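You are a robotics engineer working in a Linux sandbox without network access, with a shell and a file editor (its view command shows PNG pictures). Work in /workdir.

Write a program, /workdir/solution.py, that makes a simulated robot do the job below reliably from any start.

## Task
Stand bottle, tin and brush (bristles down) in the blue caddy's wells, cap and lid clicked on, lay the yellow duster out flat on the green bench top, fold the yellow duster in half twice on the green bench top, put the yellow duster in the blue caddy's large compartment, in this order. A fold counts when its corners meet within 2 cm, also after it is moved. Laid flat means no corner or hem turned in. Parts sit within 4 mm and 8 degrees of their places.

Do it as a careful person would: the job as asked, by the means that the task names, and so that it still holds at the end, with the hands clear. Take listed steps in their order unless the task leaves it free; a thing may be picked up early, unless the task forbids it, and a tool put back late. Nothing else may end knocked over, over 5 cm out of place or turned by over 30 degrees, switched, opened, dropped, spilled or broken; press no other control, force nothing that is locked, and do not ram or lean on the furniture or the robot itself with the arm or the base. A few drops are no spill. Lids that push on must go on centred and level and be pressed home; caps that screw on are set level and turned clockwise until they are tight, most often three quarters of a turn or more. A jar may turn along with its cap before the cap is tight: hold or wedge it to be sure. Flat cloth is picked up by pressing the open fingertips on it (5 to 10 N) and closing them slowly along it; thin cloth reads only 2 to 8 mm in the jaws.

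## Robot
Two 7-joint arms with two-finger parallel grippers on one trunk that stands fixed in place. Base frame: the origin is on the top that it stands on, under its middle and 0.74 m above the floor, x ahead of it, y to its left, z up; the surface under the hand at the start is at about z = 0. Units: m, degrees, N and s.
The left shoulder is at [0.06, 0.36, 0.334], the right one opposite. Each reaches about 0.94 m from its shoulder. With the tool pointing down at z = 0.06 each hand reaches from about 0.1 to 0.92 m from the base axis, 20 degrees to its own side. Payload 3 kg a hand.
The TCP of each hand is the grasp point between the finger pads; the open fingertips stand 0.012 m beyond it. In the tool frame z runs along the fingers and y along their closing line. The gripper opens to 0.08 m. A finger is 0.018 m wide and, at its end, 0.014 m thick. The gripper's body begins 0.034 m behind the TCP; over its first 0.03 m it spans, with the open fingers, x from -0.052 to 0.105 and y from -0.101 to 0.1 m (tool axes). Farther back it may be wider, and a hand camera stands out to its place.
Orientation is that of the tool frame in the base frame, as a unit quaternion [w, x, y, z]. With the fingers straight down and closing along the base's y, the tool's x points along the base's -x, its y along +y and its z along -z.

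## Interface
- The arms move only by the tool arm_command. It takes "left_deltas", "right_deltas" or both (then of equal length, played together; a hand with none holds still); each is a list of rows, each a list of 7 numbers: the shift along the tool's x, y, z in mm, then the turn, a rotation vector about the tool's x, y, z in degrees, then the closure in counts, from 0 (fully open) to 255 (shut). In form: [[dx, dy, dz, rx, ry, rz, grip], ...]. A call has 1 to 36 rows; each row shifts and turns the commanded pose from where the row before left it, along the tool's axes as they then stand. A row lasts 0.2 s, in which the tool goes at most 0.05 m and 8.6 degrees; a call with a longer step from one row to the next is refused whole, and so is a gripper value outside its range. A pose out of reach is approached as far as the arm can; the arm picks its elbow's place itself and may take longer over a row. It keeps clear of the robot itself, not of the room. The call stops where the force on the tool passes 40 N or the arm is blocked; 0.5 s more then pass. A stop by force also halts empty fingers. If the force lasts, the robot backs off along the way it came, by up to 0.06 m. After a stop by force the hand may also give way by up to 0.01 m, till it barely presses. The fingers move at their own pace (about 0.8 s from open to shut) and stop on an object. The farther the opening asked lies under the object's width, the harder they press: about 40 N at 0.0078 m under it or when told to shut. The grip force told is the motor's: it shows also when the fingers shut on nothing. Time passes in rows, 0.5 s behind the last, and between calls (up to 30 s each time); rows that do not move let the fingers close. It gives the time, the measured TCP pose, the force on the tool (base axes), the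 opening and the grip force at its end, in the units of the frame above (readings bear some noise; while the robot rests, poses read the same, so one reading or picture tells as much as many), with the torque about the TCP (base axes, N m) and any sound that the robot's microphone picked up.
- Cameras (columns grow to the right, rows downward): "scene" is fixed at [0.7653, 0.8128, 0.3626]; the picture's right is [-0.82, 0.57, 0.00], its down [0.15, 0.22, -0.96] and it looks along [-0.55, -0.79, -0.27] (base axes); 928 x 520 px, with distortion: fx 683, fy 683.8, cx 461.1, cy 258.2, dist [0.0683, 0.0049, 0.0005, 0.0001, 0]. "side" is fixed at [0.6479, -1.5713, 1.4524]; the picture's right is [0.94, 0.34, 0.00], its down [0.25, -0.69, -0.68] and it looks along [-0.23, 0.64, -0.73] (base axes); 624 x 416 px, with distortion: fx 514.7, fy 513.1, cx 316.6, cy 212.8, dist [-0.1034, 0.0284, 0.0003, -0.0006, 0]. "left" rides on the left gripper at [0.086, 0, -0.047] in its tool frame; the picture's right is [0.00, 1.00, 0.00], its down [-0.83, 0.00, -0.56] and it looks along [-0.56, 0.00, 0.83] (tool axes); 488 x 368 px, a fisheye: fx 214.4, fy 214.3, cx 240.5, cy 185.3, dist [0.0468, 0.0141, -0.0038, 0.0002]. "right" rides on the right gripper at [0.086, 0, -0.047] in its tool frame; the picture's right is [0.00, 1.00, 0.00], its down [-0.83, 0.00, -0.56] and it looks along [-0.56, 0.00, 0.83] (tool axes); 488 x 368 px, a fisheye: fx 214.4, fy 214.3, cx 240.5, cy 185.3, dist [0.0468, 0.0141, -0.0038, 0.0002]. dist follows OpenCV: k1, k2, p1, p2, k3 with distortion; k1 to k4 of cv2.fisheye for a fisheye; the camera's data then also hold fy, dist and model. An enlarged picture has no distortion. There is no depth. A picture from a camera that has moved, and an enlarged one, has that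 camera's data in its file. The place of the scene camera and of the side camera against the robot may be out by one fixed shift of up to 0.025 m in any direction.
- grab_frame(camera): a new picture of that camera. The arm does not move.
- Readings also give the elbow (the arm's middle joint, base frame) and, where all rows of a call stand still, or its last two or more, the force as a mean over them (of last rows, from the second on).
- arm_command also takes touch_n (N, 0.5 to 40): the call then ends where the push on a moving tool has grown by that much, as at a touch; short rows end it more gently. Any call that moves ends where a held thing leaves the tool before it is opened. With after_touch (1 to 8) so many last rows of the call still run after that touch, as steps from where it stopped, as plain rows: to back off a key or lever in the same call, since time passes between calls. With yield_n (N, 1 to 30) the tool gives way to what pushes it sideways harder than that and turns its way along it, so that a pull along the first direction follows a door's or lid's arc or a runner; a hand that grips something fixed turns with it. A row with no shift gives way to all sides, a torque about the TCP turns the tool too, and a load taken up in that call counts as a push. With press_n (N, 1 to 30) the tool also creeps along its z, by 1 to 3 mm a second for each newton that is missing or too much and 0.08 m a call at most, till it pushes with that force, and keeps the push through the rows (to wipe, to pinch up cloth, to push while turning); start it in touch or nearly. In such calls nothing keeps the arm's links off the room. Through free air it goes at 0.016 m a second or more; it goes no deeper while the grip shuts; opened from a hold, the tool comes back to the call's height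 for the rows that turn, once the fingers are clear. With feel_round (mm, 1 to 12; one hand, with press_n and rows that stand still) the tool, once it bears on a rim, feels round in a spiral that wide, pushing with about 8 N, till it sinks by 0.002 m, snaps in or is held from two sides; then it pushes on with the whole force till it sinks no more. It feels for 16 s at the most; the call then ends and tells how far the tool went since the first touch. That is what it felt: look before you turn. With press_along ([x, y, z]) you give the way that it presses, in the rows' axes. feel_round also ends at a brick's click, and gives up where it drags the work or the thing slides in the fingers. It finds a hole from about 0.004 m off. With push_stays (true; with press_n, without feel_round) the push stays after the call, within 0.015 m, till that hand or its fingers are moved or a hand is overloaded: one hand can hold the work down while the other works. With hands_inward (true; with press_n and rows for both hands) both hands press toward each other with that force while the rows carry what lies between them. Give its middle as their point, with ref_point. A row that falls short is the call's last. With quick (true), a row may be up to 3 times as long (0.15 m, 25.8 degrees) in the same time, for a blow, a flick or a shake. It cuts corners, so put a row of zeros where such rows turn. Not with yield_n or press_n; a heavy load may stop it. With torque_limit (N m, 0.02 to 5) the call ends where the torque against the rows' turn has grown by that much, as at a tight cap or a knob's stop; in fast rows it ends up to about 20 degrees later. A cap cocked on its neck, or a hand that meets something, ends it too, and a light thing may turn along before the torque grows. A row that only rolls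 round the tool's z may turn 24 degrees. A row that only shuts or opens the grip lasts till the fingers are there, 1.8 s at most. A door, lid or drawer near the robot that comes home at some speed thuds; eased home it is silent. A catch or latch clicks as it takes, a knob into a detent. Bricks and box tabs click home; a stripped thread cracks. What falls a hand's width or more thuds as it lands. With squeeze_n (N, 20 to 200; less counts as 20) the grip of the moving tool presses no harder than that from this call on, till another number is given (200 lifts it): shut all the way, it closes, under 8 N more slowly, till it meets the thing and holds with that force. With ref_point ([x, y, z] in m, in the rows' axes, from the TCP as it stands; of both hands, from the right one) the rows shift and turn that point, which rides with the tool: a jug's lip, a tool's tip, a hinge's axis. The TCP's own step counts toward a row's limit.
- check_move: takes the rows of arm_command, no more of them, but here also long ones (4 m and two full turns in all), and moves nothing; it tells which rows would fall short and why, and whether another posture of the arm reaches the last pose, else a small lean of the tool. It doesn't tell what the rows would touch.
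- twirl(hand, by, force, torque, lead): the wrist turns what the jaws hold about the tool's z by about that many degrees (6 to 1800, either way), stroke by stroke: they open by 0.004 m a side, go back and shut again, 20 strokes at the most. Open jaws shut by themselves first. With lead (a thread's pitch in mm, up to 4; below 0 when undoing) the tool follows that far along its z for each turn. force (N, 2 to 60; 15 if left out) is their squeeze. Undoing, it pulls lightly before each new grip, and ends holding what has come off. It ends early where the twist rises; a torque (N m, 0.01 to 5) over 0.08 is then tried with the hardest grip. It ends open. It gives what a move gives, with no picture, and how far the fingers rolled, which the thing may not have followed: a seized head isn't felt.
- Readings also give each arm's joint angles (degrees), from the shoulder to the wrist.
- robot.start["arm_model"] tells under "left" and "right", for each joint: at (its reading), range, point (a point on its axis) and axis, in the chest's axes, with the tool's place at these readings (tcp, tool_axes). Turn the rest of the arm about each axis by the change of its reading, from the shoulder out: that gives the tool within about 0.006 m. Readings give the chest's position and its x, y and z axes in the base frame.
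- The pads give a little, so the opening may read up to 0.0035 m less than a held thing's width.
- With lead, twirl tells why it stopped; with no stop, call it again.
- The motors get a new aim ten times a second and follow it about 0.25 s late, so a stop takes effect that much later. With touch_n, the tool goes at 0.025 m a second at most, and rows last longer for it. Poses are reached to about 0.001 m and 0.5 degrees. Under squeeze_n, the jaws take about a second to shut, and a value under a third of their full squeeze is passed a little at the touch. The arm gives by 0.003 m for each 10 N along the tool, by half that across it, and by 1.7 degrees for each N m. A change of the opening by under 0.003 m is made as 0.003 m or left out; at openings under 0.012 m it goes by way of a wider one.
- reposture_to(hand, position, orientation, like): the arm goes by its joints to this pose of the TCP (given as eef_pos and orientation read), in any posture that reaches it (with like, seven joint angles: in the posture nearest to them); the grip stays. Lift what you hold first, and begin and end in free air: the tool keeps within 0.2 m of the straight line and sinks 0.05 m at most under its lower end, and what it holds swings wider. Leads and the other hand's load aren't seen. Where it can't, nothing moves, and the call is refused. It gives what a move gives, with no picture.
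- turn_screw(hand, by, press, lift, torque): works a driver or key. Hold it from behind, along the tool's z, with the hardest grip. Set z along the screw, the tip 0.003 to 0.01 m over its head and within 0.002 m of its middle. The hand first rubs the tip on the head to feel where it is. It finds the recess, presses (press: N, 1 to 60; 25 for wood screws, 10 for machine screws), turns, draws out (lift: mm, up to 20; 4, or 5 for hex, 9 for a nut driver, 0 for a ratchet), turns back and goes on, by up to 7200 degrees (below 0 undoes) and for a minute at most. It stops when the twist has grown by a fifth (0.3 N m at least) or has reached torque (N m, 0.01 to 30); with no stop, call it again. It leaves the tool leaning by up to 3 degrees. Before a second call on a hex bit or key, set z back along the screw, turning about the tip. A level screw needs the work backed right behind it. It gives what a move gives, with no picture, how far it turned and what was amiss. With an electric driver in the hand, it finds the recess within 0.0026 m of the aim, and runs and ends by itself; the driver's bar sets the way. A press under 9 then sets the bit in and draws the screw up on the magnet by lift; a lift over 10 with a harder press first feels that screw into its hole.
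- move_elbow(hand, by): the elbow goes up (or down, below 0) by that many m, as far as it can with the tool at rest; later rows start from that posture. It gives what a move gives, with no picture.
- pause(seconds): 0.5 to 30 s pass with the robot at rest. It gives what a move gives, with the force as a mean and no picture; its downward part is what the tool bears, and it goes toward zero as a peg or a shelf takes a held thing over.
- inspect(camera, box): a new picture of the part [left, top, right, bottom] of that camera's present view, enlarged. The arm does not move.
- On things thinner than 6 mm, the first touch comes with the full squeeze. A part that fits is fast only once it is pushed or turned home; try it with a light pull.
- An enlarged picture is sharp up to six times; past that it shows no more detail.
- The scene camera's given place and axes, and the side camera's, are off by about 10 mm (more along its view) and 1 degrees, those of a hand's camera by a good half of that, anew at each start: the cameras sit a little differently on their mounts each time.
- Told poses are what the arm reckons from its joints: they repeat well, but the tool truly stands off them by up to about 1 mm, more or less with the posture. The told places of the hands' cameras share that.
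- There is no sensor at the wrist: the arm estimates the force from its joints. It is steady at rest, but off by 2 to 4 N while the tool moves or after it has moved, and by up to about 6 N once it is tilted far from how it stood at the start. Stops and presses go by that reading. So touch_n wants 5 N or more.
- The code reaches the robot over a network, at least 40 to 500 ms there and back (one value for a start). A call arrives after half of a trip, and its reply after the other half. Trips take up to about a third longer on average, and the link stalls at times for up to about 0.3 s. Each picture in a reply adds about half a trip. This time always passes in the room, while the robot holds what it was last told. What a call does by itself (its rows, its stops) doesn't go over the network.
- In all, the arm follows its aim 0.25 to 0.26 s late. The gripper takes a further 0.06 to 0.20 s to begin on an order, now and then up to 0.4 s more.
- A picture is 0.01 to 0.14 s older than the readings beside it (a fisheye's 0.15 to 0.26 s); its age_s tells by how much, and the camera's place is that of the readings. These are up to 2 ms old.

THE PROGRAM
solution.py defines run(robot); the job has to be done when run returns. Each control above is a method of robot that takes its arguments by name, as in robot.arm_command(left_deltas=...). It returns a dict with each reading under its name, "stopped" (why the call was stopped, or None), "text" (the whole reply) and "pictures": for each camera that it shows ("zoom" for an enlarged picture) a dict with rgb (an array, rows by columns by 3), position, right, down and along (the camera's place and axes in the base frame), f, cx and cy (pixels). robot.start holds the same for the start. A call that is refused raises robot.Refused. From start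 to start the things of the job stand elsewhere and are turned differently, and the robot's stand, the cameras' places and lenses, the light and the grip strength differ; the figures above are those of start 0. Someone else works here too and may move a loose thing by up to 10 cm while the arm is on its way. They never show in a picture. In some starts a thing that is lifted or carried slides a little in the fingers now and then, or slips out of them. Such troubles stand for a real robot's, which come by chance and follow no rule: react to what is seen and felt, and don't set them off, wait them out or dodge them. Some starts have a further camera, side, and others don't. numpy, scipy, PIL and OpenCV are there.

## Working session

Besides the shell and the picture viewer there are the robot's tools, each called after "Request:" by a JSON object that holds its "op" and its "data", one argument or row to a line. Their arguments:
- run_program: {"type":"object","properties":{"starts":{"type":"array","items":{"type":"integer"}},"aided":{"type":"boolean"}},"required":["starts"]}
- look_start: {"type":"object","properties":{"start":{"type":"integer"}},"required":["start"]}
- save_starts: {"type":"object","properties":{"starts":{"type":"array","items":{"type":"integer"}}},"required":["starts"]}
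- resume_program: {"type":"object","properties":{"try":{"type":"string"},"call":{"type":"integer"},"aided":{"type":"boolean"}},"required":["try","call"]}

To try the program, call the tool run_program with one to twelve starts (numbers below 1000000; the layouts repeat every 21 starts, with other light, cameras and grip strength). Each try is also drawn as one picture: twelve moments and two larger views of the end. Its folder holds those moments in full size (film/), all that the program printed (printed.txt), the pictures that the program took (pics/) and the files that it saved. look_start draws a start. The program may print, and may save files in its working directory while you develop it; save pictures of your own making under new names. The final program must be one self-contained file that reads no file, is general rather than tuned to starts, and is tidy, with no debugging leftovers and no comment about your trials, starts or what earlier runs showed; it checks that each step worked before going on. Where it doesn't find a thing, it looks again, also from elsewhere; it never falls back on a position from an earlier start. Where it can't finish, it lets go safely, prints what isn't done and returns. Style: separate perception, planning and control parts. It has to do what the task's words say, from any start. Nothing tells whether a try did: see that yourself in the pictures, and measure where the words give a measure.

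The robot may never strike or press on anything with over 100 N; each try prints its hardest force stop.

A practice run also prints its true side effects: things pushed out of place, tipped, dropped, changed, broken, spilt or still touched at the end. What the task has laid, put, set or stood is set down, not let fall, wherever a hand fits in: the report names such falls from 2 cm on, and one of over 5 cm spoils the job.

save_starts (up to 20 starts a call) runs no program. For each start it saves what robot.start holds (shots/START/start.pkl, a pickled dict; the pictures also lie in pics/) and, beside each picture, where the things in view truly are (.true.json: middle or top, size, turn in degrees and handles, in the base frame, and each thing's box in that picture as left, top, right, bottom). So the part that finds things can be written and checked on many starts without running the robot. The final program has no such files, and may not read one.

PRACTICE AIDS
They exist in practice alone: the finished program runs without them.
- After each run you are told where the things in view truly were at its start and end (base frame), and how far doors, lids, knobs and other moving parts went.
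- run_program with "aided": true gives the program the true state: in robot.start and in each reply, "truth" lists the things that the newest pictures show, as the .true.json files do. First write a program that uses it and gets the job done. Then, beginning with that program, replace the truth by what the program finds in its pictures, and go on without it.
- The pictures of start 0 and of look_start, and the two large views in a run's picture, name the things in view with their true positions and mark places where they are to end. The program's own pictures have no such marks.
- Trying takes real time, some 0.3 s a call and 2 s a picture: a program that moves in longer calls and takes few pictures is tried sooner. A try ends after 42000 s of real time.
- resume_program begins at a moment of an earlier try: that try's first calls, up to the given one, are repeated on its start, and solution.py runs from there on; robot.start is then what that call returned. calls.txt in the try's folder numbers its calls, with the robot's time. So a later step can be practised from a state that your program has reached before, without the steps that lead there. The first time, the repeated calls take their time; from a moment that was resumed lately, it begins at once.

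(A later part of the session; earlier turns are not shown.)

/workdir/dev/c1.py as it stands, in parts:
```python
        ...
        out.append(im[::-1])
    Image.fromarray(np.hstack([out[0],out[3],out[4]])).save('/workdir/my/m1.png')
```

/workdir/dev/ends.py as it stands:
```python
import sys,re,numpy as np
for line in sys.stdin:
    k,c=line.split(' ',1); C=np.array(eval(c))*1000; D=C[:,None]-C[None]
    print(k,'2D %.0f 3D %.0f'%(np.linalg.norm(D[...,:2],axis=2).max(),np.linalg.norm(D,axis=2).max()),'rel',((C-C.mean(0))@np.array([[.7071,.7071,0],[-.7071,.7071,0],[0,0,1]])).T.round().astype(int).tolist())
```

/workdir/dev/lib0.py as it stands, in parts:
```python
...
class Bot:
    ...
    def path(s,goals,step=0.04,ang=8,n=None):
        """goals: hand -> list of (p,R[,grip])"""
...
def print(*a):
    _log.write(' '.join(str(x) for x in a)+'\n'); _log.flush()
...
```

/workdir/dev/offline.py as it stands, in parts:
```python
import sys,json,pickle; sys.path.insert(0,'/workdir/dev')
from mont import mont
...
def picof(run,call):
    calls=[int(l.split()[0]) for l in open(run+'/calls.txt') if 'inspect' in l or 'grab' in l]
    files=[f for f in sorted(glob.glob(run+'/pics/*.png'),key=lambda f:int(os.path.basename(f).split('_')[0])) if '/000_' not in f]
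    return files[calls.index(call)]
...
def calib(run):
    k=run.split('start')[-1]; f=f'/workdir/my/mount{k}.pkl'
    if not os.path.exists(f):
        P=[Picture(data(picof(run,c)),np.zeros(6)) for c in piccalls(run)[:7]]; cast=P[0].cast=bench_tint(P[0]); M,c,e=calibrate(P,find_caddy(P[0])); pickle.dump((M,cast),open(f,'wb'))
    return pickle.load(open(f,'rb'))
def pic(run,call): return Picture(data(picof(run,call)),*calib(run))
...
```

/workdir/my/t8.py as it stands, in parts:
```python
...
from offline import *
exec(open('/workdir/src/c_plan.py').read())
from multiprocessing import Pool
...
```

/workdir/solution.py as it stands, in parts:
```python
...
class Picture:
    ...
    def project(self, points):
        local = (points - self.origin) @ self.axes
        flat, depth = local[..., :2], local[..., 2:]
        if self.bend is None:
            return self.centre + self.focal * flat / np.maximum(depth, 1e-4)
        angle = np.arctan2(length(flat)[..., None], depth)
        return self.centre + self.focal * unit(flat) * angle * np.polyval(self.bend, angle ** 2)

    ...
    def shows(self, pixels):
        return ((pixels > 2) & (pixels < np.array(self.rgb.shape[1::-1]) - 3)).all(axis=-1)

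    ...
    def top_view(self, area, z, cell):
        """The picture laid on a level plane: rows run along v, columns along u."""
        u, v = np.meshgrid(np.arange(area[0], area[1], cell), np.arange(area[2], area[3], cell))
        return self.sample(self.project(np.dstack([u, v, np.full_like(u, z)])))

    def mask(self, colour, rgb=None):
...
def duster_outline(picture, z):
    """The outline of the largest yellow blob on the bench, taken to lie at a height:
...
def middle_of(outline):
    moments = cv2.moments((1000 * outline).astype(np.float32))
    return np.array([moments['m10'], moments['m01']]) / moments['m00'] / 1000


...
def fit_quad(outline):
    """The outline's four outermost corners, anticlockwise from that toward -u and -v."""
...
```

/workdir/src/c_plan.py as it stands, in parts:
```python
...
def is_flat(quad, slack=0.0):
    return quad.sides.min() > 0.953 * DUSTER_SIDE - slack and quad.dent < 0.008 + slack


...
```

Request:
{"op": "run_program", "data": {
  "starts": [85,86,87,88,89,90,91,92,93,94,95,96]
}}

```text
start 85: the program ran to its end; ended at 342 s after 204 calls; force stops 0; side effects: none; picture: runs/112_start85/film.png
truly, at the start (base frame, m): spray bottle middle [0.016, 0.139, 0.051], turned 134.0 degrees; polish tin middle [0.102, 0.173, 0.025], turned 134.0 degrees; grille brush middle [0.207, 0.274, 0.025], turned 134.0 degrees; teal cap middle [0.073, 0.095, 0.02], turned 134.0 degrees; red lid middle [0.16, 0.228, 0.014], turned 134.0 degrees; yellow duster middle [0.354, -0.015, 0.019], its own corners [[0.332, -0.123, 0.001], [0.287, -0.022, 0.001], [0.302, -0.011, 0.013], [0.46, -0.025, 0.001]], 25% lying open; green bench top top [0.247, -0.177, 0.0], turned 135.0 degrees; blue caddy's large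 compartment top [0.636, -0.24, 0.004], turned 135.0 degrees; blue caddy middle [0.608, -0.269, 0.013], turned 135.0 degrees
truly, at the end (base frame, m): spray bottle middle [0.59, -0.394, 0.047], turned 133.0 degrees; polish tin middle [0.546, -0.351, 0.021], turned 3.0 degrees; grille brush middle [0.493, -0.299, 0.021], turned -45.0 degrees; teal cap middle [0.59, -0.394, 0.084], turned 134.0 degrees; red lid middle [0.546, -0.351, 0.037], turned 9.0 degrees; yellow duster middle [0.641, -0.244, 0.008], its own corners [[0.549, -0.215, 0.013], [0.545, -0.208, 0.012], [0.545, -0.215, 0.009], [0.546, -0.217, 0.007]], 27% lying open; green bench top top [0.247, -0.177, 0.0], turned 135.0 degrees; blue caddy's large compartment top [0.638, -0.24, 0.004], turned 135.0 degrees; blue caddy middle [0.61, -0.269, 0.013], turned 135.0 degrees; care kit board middle [0.124, 0.194, 0.004], turned 134.0 degrees

start 86: the program ran to its end; ended at 886 s after 523 calls; force stops 9, the hardest at 41 N; side effects: none; picture: runs/112_start86/film.png
truly, at the start (base frame, m): spray bottle middle [0.033, 0.173, 0.051], turned 128.0 degrees; polish tin middle [0.122, 0.198, 0.025], turned 128.0 degrees; grille brush middle [0.236, 0.289, 0.025], turned 128.0 degrees; teal cap middle [0.085, 0.124, 0.02], turned 128.0 degrees; red lid middle [0.184, 0.248, 0.014], turned 128.0 degrees; yellow duster middle [0.354, -0.015, 0.019], its own corners [[0.332, -0.123, 0.001], [0.287, -0.022, 0.001], [0.302, -0.011, 0.013], [0.46, -0.025, 0.001]], 25% lying open; green bench top top [0.248, -0.177, 0.0], turned 135.0 degrees; blue caddy's large compartment top [0.636, -0.24, 0.004], turned 135.0 degrees; blue caddy middle [0.608, -0.269, 0.013], turned 135.0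 degrees
truly, at the end (base frame, m): spray bottle middle [0.604, -0.332, 0.047], turned 132.0 degrees; polish tin middle [0.557, -0.292, 0.021], turned 115.0 degrees; grille brush middle [0.502, -0.246, 0.021], turned -41.0 degrees; teal cap middle [0.604, -0.332, 0.084], turned 132.0 degrees; red lid middle [0.557, -0.292, 0.037], turned -15.0 degrees; yellow duster middle [0.361, -0.089, 0.009], its own corners [[0.422, -0.269, 0.001], [0.496, -0.005, 0.012], [0.267, -0.087, 0.021], [0.316, -0.041, 0.001]], 48% lying open; green bench top top [0.248, -0.177, 0.0], turned 135.0 degrees; blue caddy's large compartment top [0.64, -0.176, 0.004], turned 139.0 degrees; blue caddy middle [0.614, -0.207, 0.013], turned 139.0 degrees; care kit board middle [0.145, 0.217, 0.004], turned 128.0 degrees; panel kit board middle [0.405, -0.238, -0.186], turned 135.0 degrees
Stopped, since the duster could not be laid flat. Not done: lay out, fold and stow the duster.

start 87: the program ran to its end; ended at 456 s after 362 calls; force stops 1, the hardest at 40 N; side effects: none; picture: runs/112_start87/film.png
truly, at the start (base frame, m): spray bottle middle [0.015, 0.152, 0.051], turned 131.0 degrees; polish tin middle [0.102, 0.181, 0.025], turned 131.0 degrees; grille brush middle [0.212, 0.277, 0.025], turned 131.0 degrees; teal cap middle [0.069, 0.105, 0.02], turned 131.0 degrees; red lid middle [0.162, 0.234, 0.014], turned 131.0 degrees; yellow duster middle [0.354, -0.015, 0.019], its own corners [[0.332, -0.123, 0.001], [0.287, -0.022, 0.001], [0.302, -0.011, 0.013], [0.46, -0.025, 0.001]], 25% lying open; green bench top top [0.248, -0.177, 0.0], turned 135.0 degrees; blue caddy's large compartment top [0.636, -0.24, 0.004], turned 135.0 degrees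; blue caddy middle [0.608, -0.269, 0.013], turned 135.0 degrees
truly, at the end (base frame, m): spray bottle middle [0.579, -0.39, 0.047], turned 142.0 degrees; polish tin middle [0.535, -0.345, 0.021], turned -30.0 degrees; grille brush middle [0.483, -0.292, 0.021], turned -45.0 degrees; teal cap middle [0.579, -0.39, 0.084], turned 50.0 degrees; red lid middle [0.535, -0.345, 0.037], turned 6.0 degrees; yellow duster middle [0.629, -0.248, 0.008], its own corners [[0.538, -0.235, 0.022], [0.533, -0.224, 0.012], [0.53, -0.225, 0.009], [0.533, -0.226, 0.007]], 27% lying open; green bench top top [0.248, -0.177, 0.0], turned 135.0 degrees; blue caddy's large compartment top [0.629, -0.238, 0.004], turned 134.0 degrees; blue caddy middle [0.601, -0.266, 0.013], turned 134.0 degrees; care kit board middle [0.125, 0.201, 0.004], turned 131.0 degrees

start 88: the program ran to its end; ended at 319 s after 232 calls; force stops 0; side effects: none; picture: runs/112_start88/film.png
truly, at the start (base frame, m): spray bottle middle [0.025, 0.18, 0.051], turned 133.0 degrees; polish tin middle [0.111, 0.212, 0.025], turned 133.0 degrees; grille brush middle [0.219, 0.311, 0.025], turned 133.0 degrees; teal cap middle [0.081, 0.135, 0.02], turned 133.0 degrees; red lid middle [0.17, 0.267, 0.014], turned 133.0 degrees; yellow duster middle [0.354, -0.015, 0.019], its own corners [[0.332, -0.123, 0.001], [0.287, -0.022, 0.001], [0.302, -0.011, 0.013], [0.46, -0.025, 0.001]], 25% lying open; green bench top top [0.248, -0.177, 0.0], turned 135.0 degrees; blue caddy's large compartment top [0.636, -0.24, 0.004], turned 135.0 degrees; blue caddy middle [0.608, -0.269, 0.013], turned 135.0 degrees
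truly, at the end (base frame, m): spray bottle middle [0.586, -0.396, 0.047], turned 131.0 degrees; polish tin middle [0.541, -0.353, 0.021], turned -7.0 degrees; grille brush middle [0.491, -0.302, 0.021], turned -45.0 degrees; teal cap middle [0.586, -0.396, 0.084], turned 139.0 degrees; red lid middle [0.541, -0.353, 0.037], turned 7.0 degrees; yellow duster middle [0.635, -0.254, 0.008], its own corners [[0.543, -0.239, 0.015], [0.536, -0.232, 0.016], [0.536, -0.231, 0.008], [0.539, -0.233, 0.006]], 27% lying open; green bench top top [0.248, -0.177, 0.0], turned 135.0 degrees; blue caddy's large compartment top [0.634, -0.242, 0.004], turned 135.0 degrees; blue caddy middle [0.606, -0.271, 0.013], turned 135.0 degrees; care kit board middle [0.133, 0.233, 0.004], turned 133.0 degrees

start 89: the program ran to its end; ended at 426 s after 307 calls; force stops 0; side effects: none; picture: runs/112_start89/film.png
truly, at the start (base frame, m): spray bottle middle [0.027, 0.168, 0.051], turned 130.0 degrees; polish tin middle [0.115, 0.195, 0.025], turned 130.0 degrees; grille brush middle [0.227, 0.288, 0.025], turned 130.0 degrees; teal cap middle [0.08, 0.12, 0.02], turned 130.0 degrees; red lid middle [0.176, 0.246, 0.014], turned 130.0 degrees; yellow duster middle [0.354, -0.015, 0.019], its own corners [[0.332, -0.123, 0.001], [0.287, -0.022, 0.001], [0.302, -0.011, 0.013], [0.46, -0.025, 0.001]], 25% lying open; green bench top top [0.247, -0.177, 0.0], turned 135.0 degrees; blue caddy's large compartment top [0.636, -0.24, 0.004], turned 135.0 degrees; blue caddy middle [0.608, -0.269, 0.013], turned 135.0 degrees
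truly, at the end (base frame, m): spray bottle middle [0.587, -0.396, 0.047], turned 114.0 degrees; polish tin middle [0.544, -0.352, 0.021], turned 0.0 degrees; grille brush middle [0.492, -0.301, 0.021], turned -45.0 degrees; teal cap middle [0.587, -0.396, 0.084], turned 83.0 degrees; red lid middle [0.544, -0.352, 0.037], turned 5.0 degrees; yellow duster middle [0.637, -0.252, 0.008], its own corners [[0.546, -0.237, 0.016], [0.539, -0.231, 0.019], [0.538, -0.23, 0.008], [0.54, -0.231, 0.006]], 27% lying open; green bench top top [0.247, -0.177, 0.0], turned 135.0 degrees; blue caddy's large compartment top [0.636, -0.241, 0.004], turned 135.0 degrees; blue caddy middle [0.608, -0.27, 0.013], turned 135.0 degrees; care kit board middle [0.138, 0.215, 0.004], turned 130.0 degrees

start 90: the program ran to its end; ended at 396 s after 274 calls; force stops 0; side effects: none; picture: runs/112_start90/film.png
truly, at the start (base frame, m): spray bottle middle [0.029, 0.164, 0.051], turned 136.0 degrees; polish tin middle [0.114, 0.201, 0.025], turned 136.0 degrees; grille brush middle [0.216, 0.305, 0.025], turned 136.0 degrees; teal cap middle [0.087, 0.122, 0.02], turned 136.0 degrees; red lid middle [0.17, 0.258, 0.014], turned 136.0 degrees; yellow duster middle [0.354, -0.015, 0.019], its own corners [[0.332, -0.123, 0.001], [0.287, -0.022, 0.001], [0.302, -0.011, 0.013], [0.46, -0.025, 0.001]], 25% lying open; green bench top top [0.248, -0.177, 0.0], turned 135.0 degrees; blue caddy's large compartment top [0.636, -0.24, 0.004], turned 135.0 degrees; blue caddy middle [0.608, -0.269, 0.013], turned 135.0 degrees; side rail middle [0.476, -0.167, -0.172], turned -45.0 degrees
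truly, at the end (base frame, m): spray bottle middle [0.587, -0.395, 0.047], turned 135.0 degrees; polish tin middle [0.542, -0.351, 0.021], turned 21.0 degrees; grille brush middle [0.491, -0.299, 0.021], turned 134.0 degrees; teal cap middle [0.587, -0.395, 0.084], turned 123.0 degrees; red lid middle [0.542, -0.351, 0.037], turned 18.0 degrees; yellow duster middle [0.636, -0.25, 0.008], its own corners [[0.543, -0.237, 0.012], [0.539, -0.224, 0.012], [0.537, -0.226, 0.008], [0.539, -0.23, 0.006]], 26% lying open; green bench top top [0.248, -0.177, 0.0], turned 135.0 degrees; blue caddy's large compartment top [0.636, -0.241, 0.004], turned 135.0 degrees; blue caddy middle [0.607, -0.269, 0.013], turned 135.0 degrees; care kit board middle [0.135, 0.222, 0.004], turned 136.0 degrees
truly, parts that move: brown postal box left front ear turns from 90 (shut) to 0 (open) degrees: -0 at the start, -0 to -0 on the way, -0 at the end; brown postal box inner wall turns from 90 (shut) to 0 (open) degrees: 0 at the start, 0 to 0 on the way, 0 at the end; brown postal box wall top turns from 90 (shut) to 0 (open) degrees: -0 at the start, -0 to -0 on the way, -0 at the end; brown postal box front wall turns from 90 (shut) to 0 (open) degrees: -0 at the start, -0 to -0 on the way, -0 at the end; brown postal box left side turns from 90 (shut) to 0 (open) degrees: 0 at the start, 0 to 0 on the way, 0 at the end; brown postal box right front ear turns from 90 (shut) to 0 (open) degrees: -0 at the start, -0 to -0 on the way, -0 at the end

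start 91: the program ran to its end; ended at 345 s after 205 calls; force stops 0; side effects: none; picture: runs/112_start91/film.png
truly, at the start (base frame, m): spray bottle middle [0.016, 0.148, 0.051], turned 136.0 degrees; polish tin middle [0.1, 0.184, 0.025], turned 136.0 degrees; grille brush middle [0.203, 0.289, 0.025], turned 136.0 degrees; teal cap middle [0.074, 0.106, 0.02], turned 136.0 degrees; red lid middle [0.156, 0.241, 0.014], turned 136.0 degrees; yellow duster middle [0.354, -0.015, 0.019], its own corners [[0.332, -0.123, 0.001], [0.287, -0.022, 0.001], [0.302, -0.011, 0.013], [0.46, -0.025, 0.001]], 25% lying open; green bench top top [0.248, -0.177, 0.0], turned 135.0 degrees; blue caddy's large compartment top [0.636, -0.24, 0.004], turned 135.0 degrees; blue caddy middle [0.608, -0.269, 0.013], turned 135.0 degrees
truly, at the end (base frame, m): spray bottle middle [0.589, -0.393, 0.047], turned 135.0 degrees; polish tin middle [0.545, -0.35, 0.021], turned 21.0 degrees; grille brush middle [0.494, -0.299, 0.021], turned -45.0 degrees; teal cap middle [0.589, -0.393, 0.084], turned 136.0 degrees; red lid middle [0.545, -0.35, 0.037], turned 10.0 degrees; yellow duster middle [0.639, -0.245, 0.008], its own corners [[0.551, -0.218, 0.012], [0.546, -0.212, 0.01], [0.542, -0.218, 0.008], [0.543, -0.221, 0.007]], 27% lying open; green bench top top [0.248, -0.177, 0.0], turned 135.0 degrees; blue caddy's large compartment top [0.637, -0.24, 0.004], turned 135.0 degrees; blue caddy middle [0.609, -0.268, 0.013], turned 135.0 degrees; care kit board middle [0.121, 0.206, 0.004], turned 136.0 degrees

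start 92: the program ran to its end; ended at 418 s after 282 calls; force stops 0; side effects: none; picture: runs/112_start92/film.png
truly, at the start (base frame, m): spray bottle middle [0.05, 0.149, 0.051], turned 134.0 degrees; polish tin middle [0.136, 0.182, 0.025], turned 134.0 degrees; grille brush middle [0.241, 0.283, 0.025], turned 134.0 degrees; teal cap middle [0.106, 0.105, 0.02], turned 134.0 degrees; red lid middle [0.194, 0.238, 0.014], turned 134.0 degrees; yellow duster middle [0.354, -0.015, 0.019], its own corners [[0.332, -0.123, 0.001], [0.287, -0.022, 0.001], [0.302, -0.011, 0.013], [0.46, -0.025, 0.001]], 25% lying open; green bench top top [0.247, -0.177, 0.0], turned 135.0 degrees; blue caddy's large compartment top [0.636, -0.24, 0.004], turned 135.0 degrees; blue caddy middle [0.608, -0.269, 0.013], turned 135.0 degrees
truly, at the end (base frame, m): spray bottle middle [0.592, -0.394, 0.047], turned 145.0 degrees; polish tin middle [0.548, -0.35, 0.021], turned -4.0 degrees; grille brush middle [0.497, -0.3, 0.021], turned -45.0 degrees; teal cap middle [0.592, -0.394, 0.084], turned 134.0 degrees; red lid middle [0.548, -0.35, 0.037], turned 0.0 degrees; yellow duster middle [0.642, -0.253, 0.008], its own corners [[0.548, -0.24, 0.018], [0.542, -0.235, 0.009], [0.543, -0.238, 0.007], [0.546, -0.24, 0.006]], 27% lying open; green bench top top [0.247, -0.177, 0.0], turned 135.0 degrees; blue caddy's large compartment top [0.64, -0.24, 0.004], turned 135.0 degrees; blue caddy middle [0.612, -0.268, 0.013], turned 135.0 degrees; care kit board middle [0.157, 0.203, 0.004], turned 134.0 degrees

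start 93: the program ran to its end; ended at 336 s after 224 calls; force stops 0; side effects: none; picture: runs/112_start93/film.png
truly, at the start (base frame, m): spray bottle middle [0.017, 0.141, 0.051], turned 139.0 degrees; polish tin middle [0.1, 0.182, 0.025], turned 139.0 degrees; grille brush middle [0.196, 0.292, 0.025], turned 139.0 degrees; teal cap middle [0.077, 0.102, 0.02], turned 139.0 degrees; red lid middle [0.153, 0.242, 0.014], turned 139.0 degrees; yellow duster middle [0.354, -0.015, 0.019], its own corners [[0.332, -0.123, 0.001], [0.287, -0.022, 0.001], [0.302, -0.011, 0.013], [0.46, -0.025, 0.001]], 25% lying open; green bench top top [0.248, -0.177, 0.0], turned 135.0 degrees; blue caddy's large compartment top [0.636, -0.24, 0.004], turned 135.0 degrees; blue caddy middle [0.608, -0.269, 0.013], turned 135.0 degrees
truly, at the end (base frame, m): spray bottle middle [0.592, -0.394, 0.047], turned 133.0 degrees; polish tin middle [0.548, -0.351, 0.021], turned 8.0 degrees; grille brush middle [0.496, -0.299, 0.021], turned -44.0 degrees; teal cap middle [0.592, -0.394, 0.084], turned 144.0 degrees; red lid middle [0.548, -0.351, 0.037], turned 15.0 degrees; yellow duster middle [0.64, -0.246, 0.008], its own corners [[0.549, -0.221, 0.017], [0.544, -0.216, 0.014], [0.543, -0.217, 0.007], [0.545, -0.22, 0.006]], 27% lying open; green bench top top [0.248, -0.177, 0.0], turned 135.0 degrees; blue caddy's large compartment top [0.639, -0.241, 0.004], turned 136.0 degrees; blue caddy middle [0.611, -0.269, 0.013], turned 136.0 degrees; care kit board middle [0.12, 0.205, 0.004], turned 139.0 degrees

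start 94: the program ran to its end; ended at 389 s after 233 calls; force stops 0; side effects: none; picture: runs/112_start94/film.png
truly, at the start (base frame, m): spray bottle middle [0.02, 0.147, 0.051], turned 135.0 degrees; polish tin middle [0.105, 0.183, 0.025], turned 135.0 degrees; grille brush middle [0.208, 0.286, 0.025], turned 135.0 degrees; teal cap middle [0.078, 0.104, 0.02], turned 135.0 degrees; red lid middle [0.161, 0.239, 0.014], turned 135.0 degrees; yellow duster middle [0.354, -0.015, 0.019], its own corners [[0.332, -0.123, 0.001], [0.287, -0.022, 0.001], [0.302, -0.011, 0.013], [0.46, -0.025, 0.001]], 25% lying open; green bench top top [0.248, -0.177, 0.0], turned 135.0 degrees; blue caddy's large compartment top [0.636, -0.24, 0.004], turned 135.0 degrees; blue caddy middle [0.608, -0.269, 0.013], turned 135.0 degrees
truly, at the end (base frame, m): spray bottle middle [0.588, -0.394, 0.047], turned 134.0 degrees; polish tin middle [0.545, -0.35, 0.021], turned 4.0 degrees; grille brush middle [0.491, -0.297, 0.021], turned -45.0 degrees; teal cap middle [0.588, -0.394, 0.084], turned 117.0 degrees; red lid middle [0.545, -0.35, 0.037], turned 10.0 degrees; yellow duster middle [0.639, -0.242, 0.008], its own corners [[0.55, -0.217, 0.017], [0.549, -0.207, 0.023], [0.545, -0.208, 0.01], [0.548, -0.21, 0.007]], 27% lying open; green bench top top [0.248, -0.177, 0.0], turned 135.0 degrees; blue caddy's large compartment top [0.637, -0.241, 0.004], turned 135.0 degrees; blue caddy middle [0.608, -0.269, 0.013], turned 135.0 degrees; care kit board middle [0.126, 0.204, 0.004], turned 135.0 degrees

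start 95: the program ran to its end; ended at 350 s after 209 calls; force stops 0; side effects: none; picture: runs/112_start95/film.png
truly, at the start (base frame, m): spray bottle middle [0.005, 0.155, 0.051], turned 130.0 degrees; polish tin middle [0.092, 0.184, 0.025], turned 130.0 degrees; grille brush middle [0.204, 0.278, 0.025], turned 130.0 degrees; teal cap middle [0.058, 0.108, 0.02], turned 130.0 degrees; red lid middle [0.153, 0.235, 0.014], turned 130.0 degrees; yellow duster middle [0.354, -0.015, 0.019], its own corners [[0.332, -0.123, 0.001], [0.287, -0.022, 0.001], [0.302, -0.011, 0.013], [0.46, -0.025, 0.001]], 25% lying open; green bench top top [0.248, -0.177, 0.0], turned 135.0 degrees; blue caddy's large compartment top [0.636, -0.24, 0.004], turned 135.0 degrees; blue caddy middle [0.608, -0.269, 0.013], turned 135.0 degrees
truly, at the end (base frame, m): spray bottle middle [0.588, -0.395, 0.047], turned 131.0 degrees; polish tin middle [0.543, -0.351, 0.021], turned -2.0 degrees; grille brush middle [0.491, -0.301, 0.021], turned -45.0 degrees; teal cap middle [0.588, -0.395, 0.084], turned 131.0 degrees; red lid middle [0.543, -0.351, 0.037], turned 3.0 degrees; yellow duster middle [0.636, -0.249, 0.008], its own corners [[0.544, -0.234, 0.011], [0.537, -0.222, 0.009], [0.537, -0.224, 0.007], [0.538, -0.23, 0.007]], 27% lying open; green bench top top [0.248, -0.177, 0.0], turned 135.0 degrees; blue caddy's large compartment top [0.636, -0.241, 0.004], turned 135.0 degrees; blue caddy middle [0.608, -0.269, 0.013], turned 135.0 degrees; care kit board middle [0.115, 0.203, 0.004], turned 130.0 degrees

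start 96: the program ran to its end; ended at 273 s after 190 calls; force stops 0; side effects: none; picture: runs/112_start96/film.png
truly, at the start (base frame, m): spray bottle middle [0.048, 0.15, 0.051], turned 135.0 degrees; polish tin middle [0.132, 0.185, 0.025], turned 135.0 degrees; grille brush middle [0.235, 0.289, 0.025], turned 135.0 degrees; teal cap middle [0.105, 0.107, 0.02], turned 135.0 degrees; red lid middle [0.189, 0.242, 0.014], turned 135.0 degrees; yellow duster middle [0.354, -0.015, 0.019], its own corners [[0.332, -0.123, 0.001], [0.287, -0.022, 0.001], [0.302, -0.011, 0.013], [0.46, -0.025, 0.001]], 25% lying open; green bench top top [0.248, -0.177, 0.0], turned 135.0 degrees; blue caddy's large compartment top [0.636, -0.24, 0.004], turned 135.0 degrees; blue caddy middle [0.608, -0.269, 0.013], turned 135.0 degrees
truly, at the end (base frame, m): spray bottle middle [0.589, -0.395, 0.047], turned 136.0 degrees; polish tin middle [0.545, -0.351, 0.021], turned 7.0 degrees; grille brush middle [0.491, -0.298, 0.021], turned 135.0 degrees; teal cap middle [0.589, -0.395, 0.084], turned 136.0 degrees; red lid middle [0.545, -0.351, 0.037], turned 14.0 degrees; yellow duster middle [0.636, -0.253, 0.008], its own corners [[0.542, -0.242, 0.014], [0.539, -0.235, 0.02], [0.535, -0.233, 0.008], [0.54, -0.235, 0.006]], 27% lying open; green bench top top [0.248, -0.177, 0.0], turned 135.0 degrees; blue caddy's large compartment top [0.637, -0.241, 0.004], turned 135.0 degrees; blue caddy middle [0.609, -0.269, 0.013], turned 135.0 degrees; care kit board middle [0.153, 0.207, 0.004], turned 135.0 degrees
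```

```bash
cd /workdir && cmp solution.py my/clean_112.py && echo same && cp -r src src_bak_112 && python3 dev/ends.py <<'E' | cut -c1-18
85 [[0.549, -0.215, 0.013], [0.545, -0.208, 0.012], [0.545, -0.215, 0.009], [0.546, -0.217, 0.007]]
87 [[0.538, -0.235, 0.022], [0.533, -0.224, 0.012], [0.53, -0.225, 0.009], [0.533, -0.226, 0.007]]
88 [[0.543, -0.239, 0.015], [0.536, -0.232, 0.016], [0.536, -0.231, 0.008], [0.539, -0.233, 0.006]]
89 [[0.546, -0.237, 0.016], [0.539, -0.231, 0.019], [0.538, -0.23, 0.008], [0.54, -0.231, 0.006]]
90 [[0.543, -0.237, 0.012], [0.539, -0.224, 0.012], [0.537, -0.226, 0.008], [0.539, -0.23, 0.006]]
91 [[0.551, -0.218, 0.012], [0.546, -0.212, 0.01], [0.542, -0.218, 0.008], [0.543, -0.221, 0.007]]
92 [[0.548, -0.24, 0.018], [0.542, -0.235, 0.009], [0.543, -0.238, 0.007], [0.546, -0.24, 0.006]]
93 [[0.549, -0.221, 0.017], [0.544, -0.216, 0.014], [0.543, -0.217, 0.007], [0.545, -0.22, 0.006]]
94 [[0.55, -0.217, 0.017], [0.549, -0.207, 0.023], [0.545, -0.208, 0.01], [0.548, -0.21, 0.007]]
95 [[0.544, -0.234, 0.011], [0.537, -0.222, 0.009], [0.537, -0.224, 0.007], [0.538, -0.23, 0.007]]
96 [[0.542, -0.242, 0.014], [0.539, -0.235, 0.02], [0.535, -0.233, 0.008], [0.54, -0.235, 0.006]]
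E
cat > my/t10.py <<'E'
import sys; sys.path.insert(0,'/workdir/dev')
from offline import *
exec(open('/workdir/src/c_plan.py').read())
run='/workdir/runs/112_start86'; calib(run)
calls=[int(l.split()[0]) for l in open(run+'/calls.txt') if 'inspect' in l]
ims=[]
for c in calls[3:]:
    q=pic(run,c)
    if q.mask('yellow').mean()<.08: continue
    o=duster_outline(q,.002)
    if o is None or not q.shows(q.project(np.insert(o,2,.002,axis=1))).all(): continue
    Q=fit_quad(o)
    print(c,middle_of(o).round(3),(1000*Q.sides).round().astype(int).tolist(),round(1000*Q.dent),is_flat(Q))
    im=q.top_view((.05,.65,0,.5),0,.0025)[::-1,:,::-1].astype(np.uint8).copy(); cv2.putText(im,str(c),(3,16),0,.6,(0,0,255),2); ims.append(im)
while len(ims)%6: ims.append(ims[0]*0)
cv2.imwrite('/workdir/my/m1.png',np.vstack([np.hstack(ims[i:i+6]) for i in range(0,len(ims),6)]))
E
python3 my/t10.py 2>&1 | grep -vi warn
```

```text
same
85 2D 9 3D 10 rel 
87 2D 13 3D 18 rel
88 2D 11 3D 13 rel
89 2D 11 3D 13 rel
90 2D 14 3D 14 rel
91 2D 9 3D 10 rel 
92 2D 8 3D 12 rel 
93 2D 7 3D 12 rel 
94 2D 10 3D 16 rel
95 2D 14 3D 14 rel
96 2D 11 3D 14 rel
202 [0.258 0.25 ] [190, 160, 113, 132] 58 False
217 [0.322 0.28 ] [293, 277, 257, 267] 12 False
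226 [0.321 0.234] [292, 285, 285, 288] 8 True
235 [0.321 0.234] [294, 288, 293, 288] 7 True
250 [0.319 0.262] [311, 144, 293, 132] 17 False
253 [0.319 0.262] [311, 143, 292, 131] 17 False
268 [0.328 0.34 ] [293, 135, 284, 129] 12 False
285 [0.328 0.162] [304, 111, 277, 133] 23 False
302 [0.337 0.343] [311, 143, 275, 122] 27 False
307 [0.337 0.343] [312, 143, 275, 122] 27 False
312 [0.337 0.343] [312, 142, 274, 125] 27 False
327 [0.337 0.344] [311, 144, 274, 123] 27 False
342 [0.346 0.35 ] [292, 137, 260, 123] 27 False
361 [0.343 0.174] [294, 141, 187, 146] 28 False
378 [0.344 0.351] [246, 125, 268, 115] 26 False
395 [0.336 0.16 ] [226, 147, 268, 114] 41 False
412 [0.347 0.357] [235, 111, 269, 77] 34 False
429 [0.357 0.16 ] [244, 102, 292, 76] 56 False
446 [0.346 0.324] [97, 210, 294, 199] 58 False
461 [0.345 0.325] [97, 218, 278, 201] 67 False
478 [0.344 0.326] [99, 217, 266, 200] 71 False
493 [0.301 0.234] [88, 241, 102, 205] 22 False
506 [0.331 0.287] [52, 274, 35, 292] 66 False
```

View /workdir/my/m1.png

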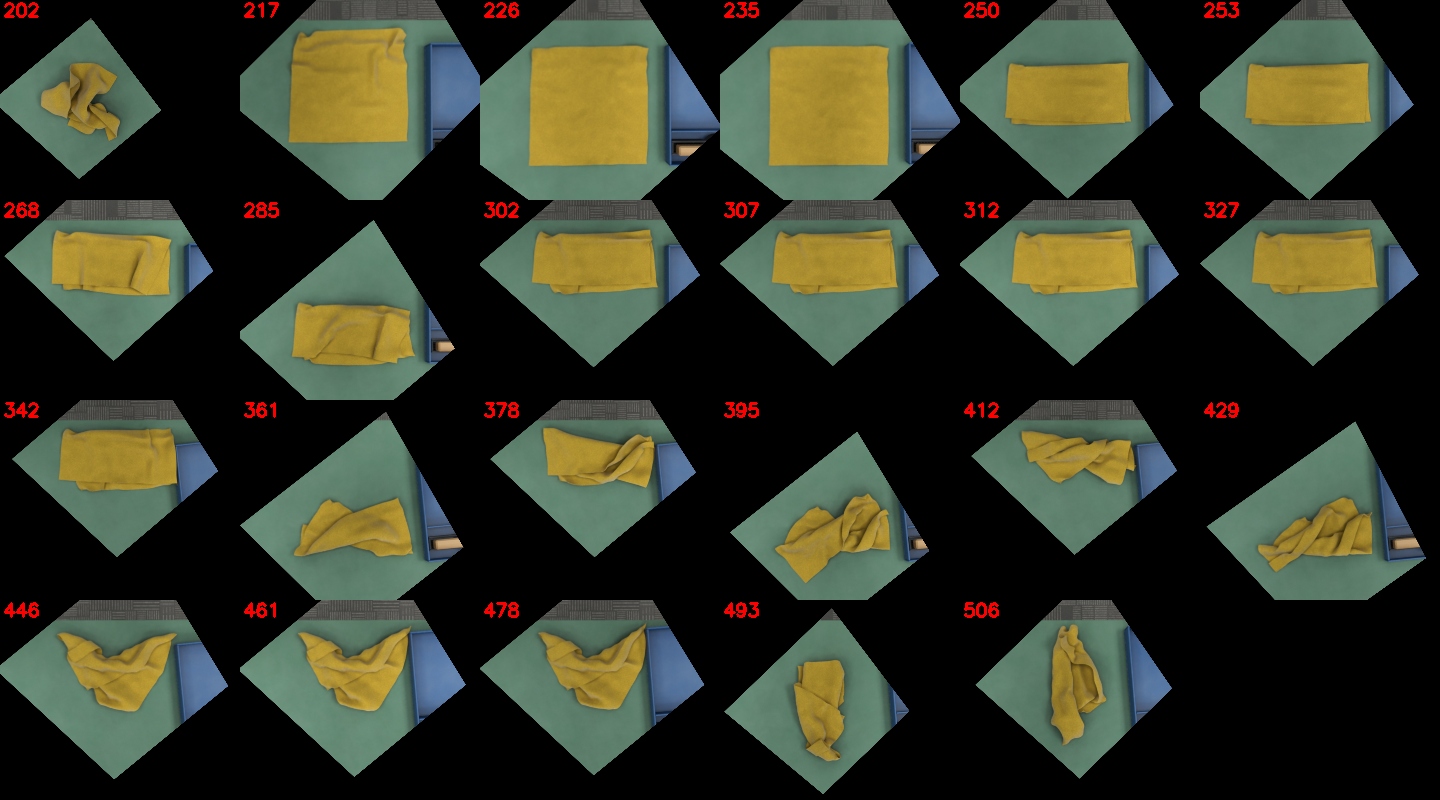

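```bash
cd /workdir; ls; cat my/t8.py; echo ------; cat my/t9.py; diff solution.py my/clean_112.py && echo same; wc -l solution.py src/*.py
```

```text
__pycache__
dev
my
pics
runs
shots
solution.py
src
src_bak_056
src_bak_072
src_bak_090
src_bak_092
src_bak_095
src_bak_100
src_bak_111
src_bak_112
start0
summ.py
import sys; sys.path.insert(0,'/workdir/dev')
from offline import *
exec(open('/workdir/src/c_plan.py').read())
from multiprocessing import Pool
def f(k):
    run=f'/workdir/runs/111_start{k}'; calib(run)
    calls=[int(l.split()[0]) for l in open(run+'/calls.txt') if 'inspect' in l]
    seq=[]
    for c in calls[-22:]:
        q=pic(run,c)
        if q.mask('yellow').mean()<.1: continue
        o=duster_outline(q,.002)
        if o is None or not q.shows(q.project(np.insert(o,2,.002,axis=1))).all(): continue
        Q=fit_quad(o)
        seq.append((c,'F' if is_flat(Q) else '1' if is_folded(Q,1,.003) else '2' if is_folded(Q,2,.01) else 'x',(1000*Q.sides).round().astype(int).tolist(),round(1000*Q.dent)))
    return k,seq
with Pool(6) as P: R=P.map(f,range(73,85))
pick={}
for k,seq in R:
    last=lambda t:[s for s in seq if s[1]==t][-1]
    print(k,''.join(s[1] for s in seq),'flat',last('F')[2:],'fold1',last('1')[2])
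    pick[k]=[picof(f'/workdir/runs/111_start{k}',c) for c in (last('F')[0],last('1')[0],[s for s in seq if s[1]=='2'][-2][0],seq[-1][0])]
def lab(f,k):
    im=cv2.resize(cv2.imread(f),(260,260),interpolation=cv2.INTER_AREA); cv2.putText(im,str(k),(3,16),0,.6,(0,0,255),2); return im
for n,ks in enumerate((range(73,79),range(79,85))):
    cv2.imwrite(f'/workdir/my/fin{n}.png',np.vstack([np.hstack([lab(pick[k][i],k) for k in ks]) for i in range(4)]))
------
import sys; sys.path.insert(0,'/workdir/dev')
from offline import *
from multiprocessing import Pool
def f(k):
    run=f'/workdir/runs/111_start{k}'
    M,cast=calib(run); P=[Picture(data(picof(run,c)),np.zeros(6)) for c in piccalls(run)[:1]][0]; P.cast=cast; P.remount(M); cad=find_caddy(P)
    out=[];seen=set()
    for c in [int(l.split()[0]) for l in open(run+'/calls.txt') if 'inspect' in l][3:]:
        q=pic(run,c)
        if q.mask('yellow').mean()>.12: continue
        for n,p in see_parts(q,list(PARTS),cad).items():
            if length(p.point-q.origin)>.33: continue
            if p.u>0.06 and length((p.point-seat_of(n,cad).point)[:2])>.02 or not p.upright:
                key=(n,round(p.u/.04),round(p.v/.04))
                if key not in seen: seen.add(key); out.append((c,n,round(float(p.u),2),round(float(p.v),2),'up' if p.upright else 'lying'))
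    return k,out
with Pool(8) as P:
    for r in P.map(f,range(73,85)): print(r)
same
  1903 solution.py
   178 src/a_common.py
   523 src/b_see.py
   508 src/c_plan.py
   177 src/d_control.py
   316 src/e_job.py
   186 src/f_fold.py
    15 src/g_run.py
  3806 total
```

```bash
cd /workdir; sed -e 's/111_start/112_start/g' -e 's/range(73,85)/[85,87,88,89,90,91,92,93,94,95,96]/' -e 's/(range(73,79),range(79,85))/([85,87,88,89,90,91],[92,93,94,95,96])/' my/t8.py > my/t8b.py; sed -e 's/111_start/112_start/g' -e 's/range(73,85)/range(85,97)/' my/t9.py > my/t9b.py; time python my/t8b.py; time python my/t9b.py
```

```text
85 xFFF122 flat ([292, 291, 295, 290], 5) fold1 [296, 149, 301, 148]
87 xxFF122 flat ([292, 289, 293, 291], 5) fold1 [296, 147, 300, 147]
88 xxFF122 flat ([293, 289, 292, 292], 5) fold1 [296, 147, 302, 147]
89 xxFF122 flat ([293, 289, 294, 291], 5) fold1 [296, 146, 302, 146]
90 xxF122 flat ([290, 290, 289, 290], 5) fold1 [300, 141, 301, 147]
91 xxFF122 flat ([293, 289, 293, 291], 6) fold1 [297, 147, 300, 141]
92 xxFF122 flat ([293, 289, 291, 292], 5) fold1 [297, 146, 300, 141]
93 xxF122 flat ([291, 289, 288, 288], 5) fold1 [295, 147, 300, 146]
94 xxxFF122 flat ([296, 291, 294, 285], 5) fold1 [299, 145, 302, 146]
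95 xxF122 flat ([289, 287, 288, 291], 6) fold1 [302, 141, 298, 139]
96 xxF122 flat ([291, 290, 289, 288], 5) fold1 [296, 146, 301, 139]
(85, [])
(86, [(76, 'tin', 0.58, -0.02, 'up'), (176, 'lid', 0.41, 0.08, 'up')])
(87, [(97, 'tin', 0.64, -0.02, 'up'), (187, 'cap', 0.67, -0.02, 'up'), (210, 'cap', 0.67, -0.02, 'up')])
(88, [(54, 'tin', 0.19, 0.09, 'up')])
(89, [(44, 'bottle', 0.66, -0.02, 'lying'), (87, 'bottle', 0.73, -0.02, 'up'), (119, 'bottle', 0.74, 0.01, 'up'), (187, 'cap', 0.09, 0.12, 'up')])
(90, [(128, 'cap', 0.58, -0.02, 'up'), (181, 'lid', 0.1, 0.37, 'up')])
(91, [])
(92, [(53, 'tin', 0.44, 0.08, 'up'), (176, 'lid', 0.58, -0.02, 'up')])
(93, [])
(94, [])
(95, [])
(96, [])
real	0m7.207s
user	0m12.028s
sys	0m0.655s

real	0m41.376s
user	1m15.193s
sys	0m1.022s
```

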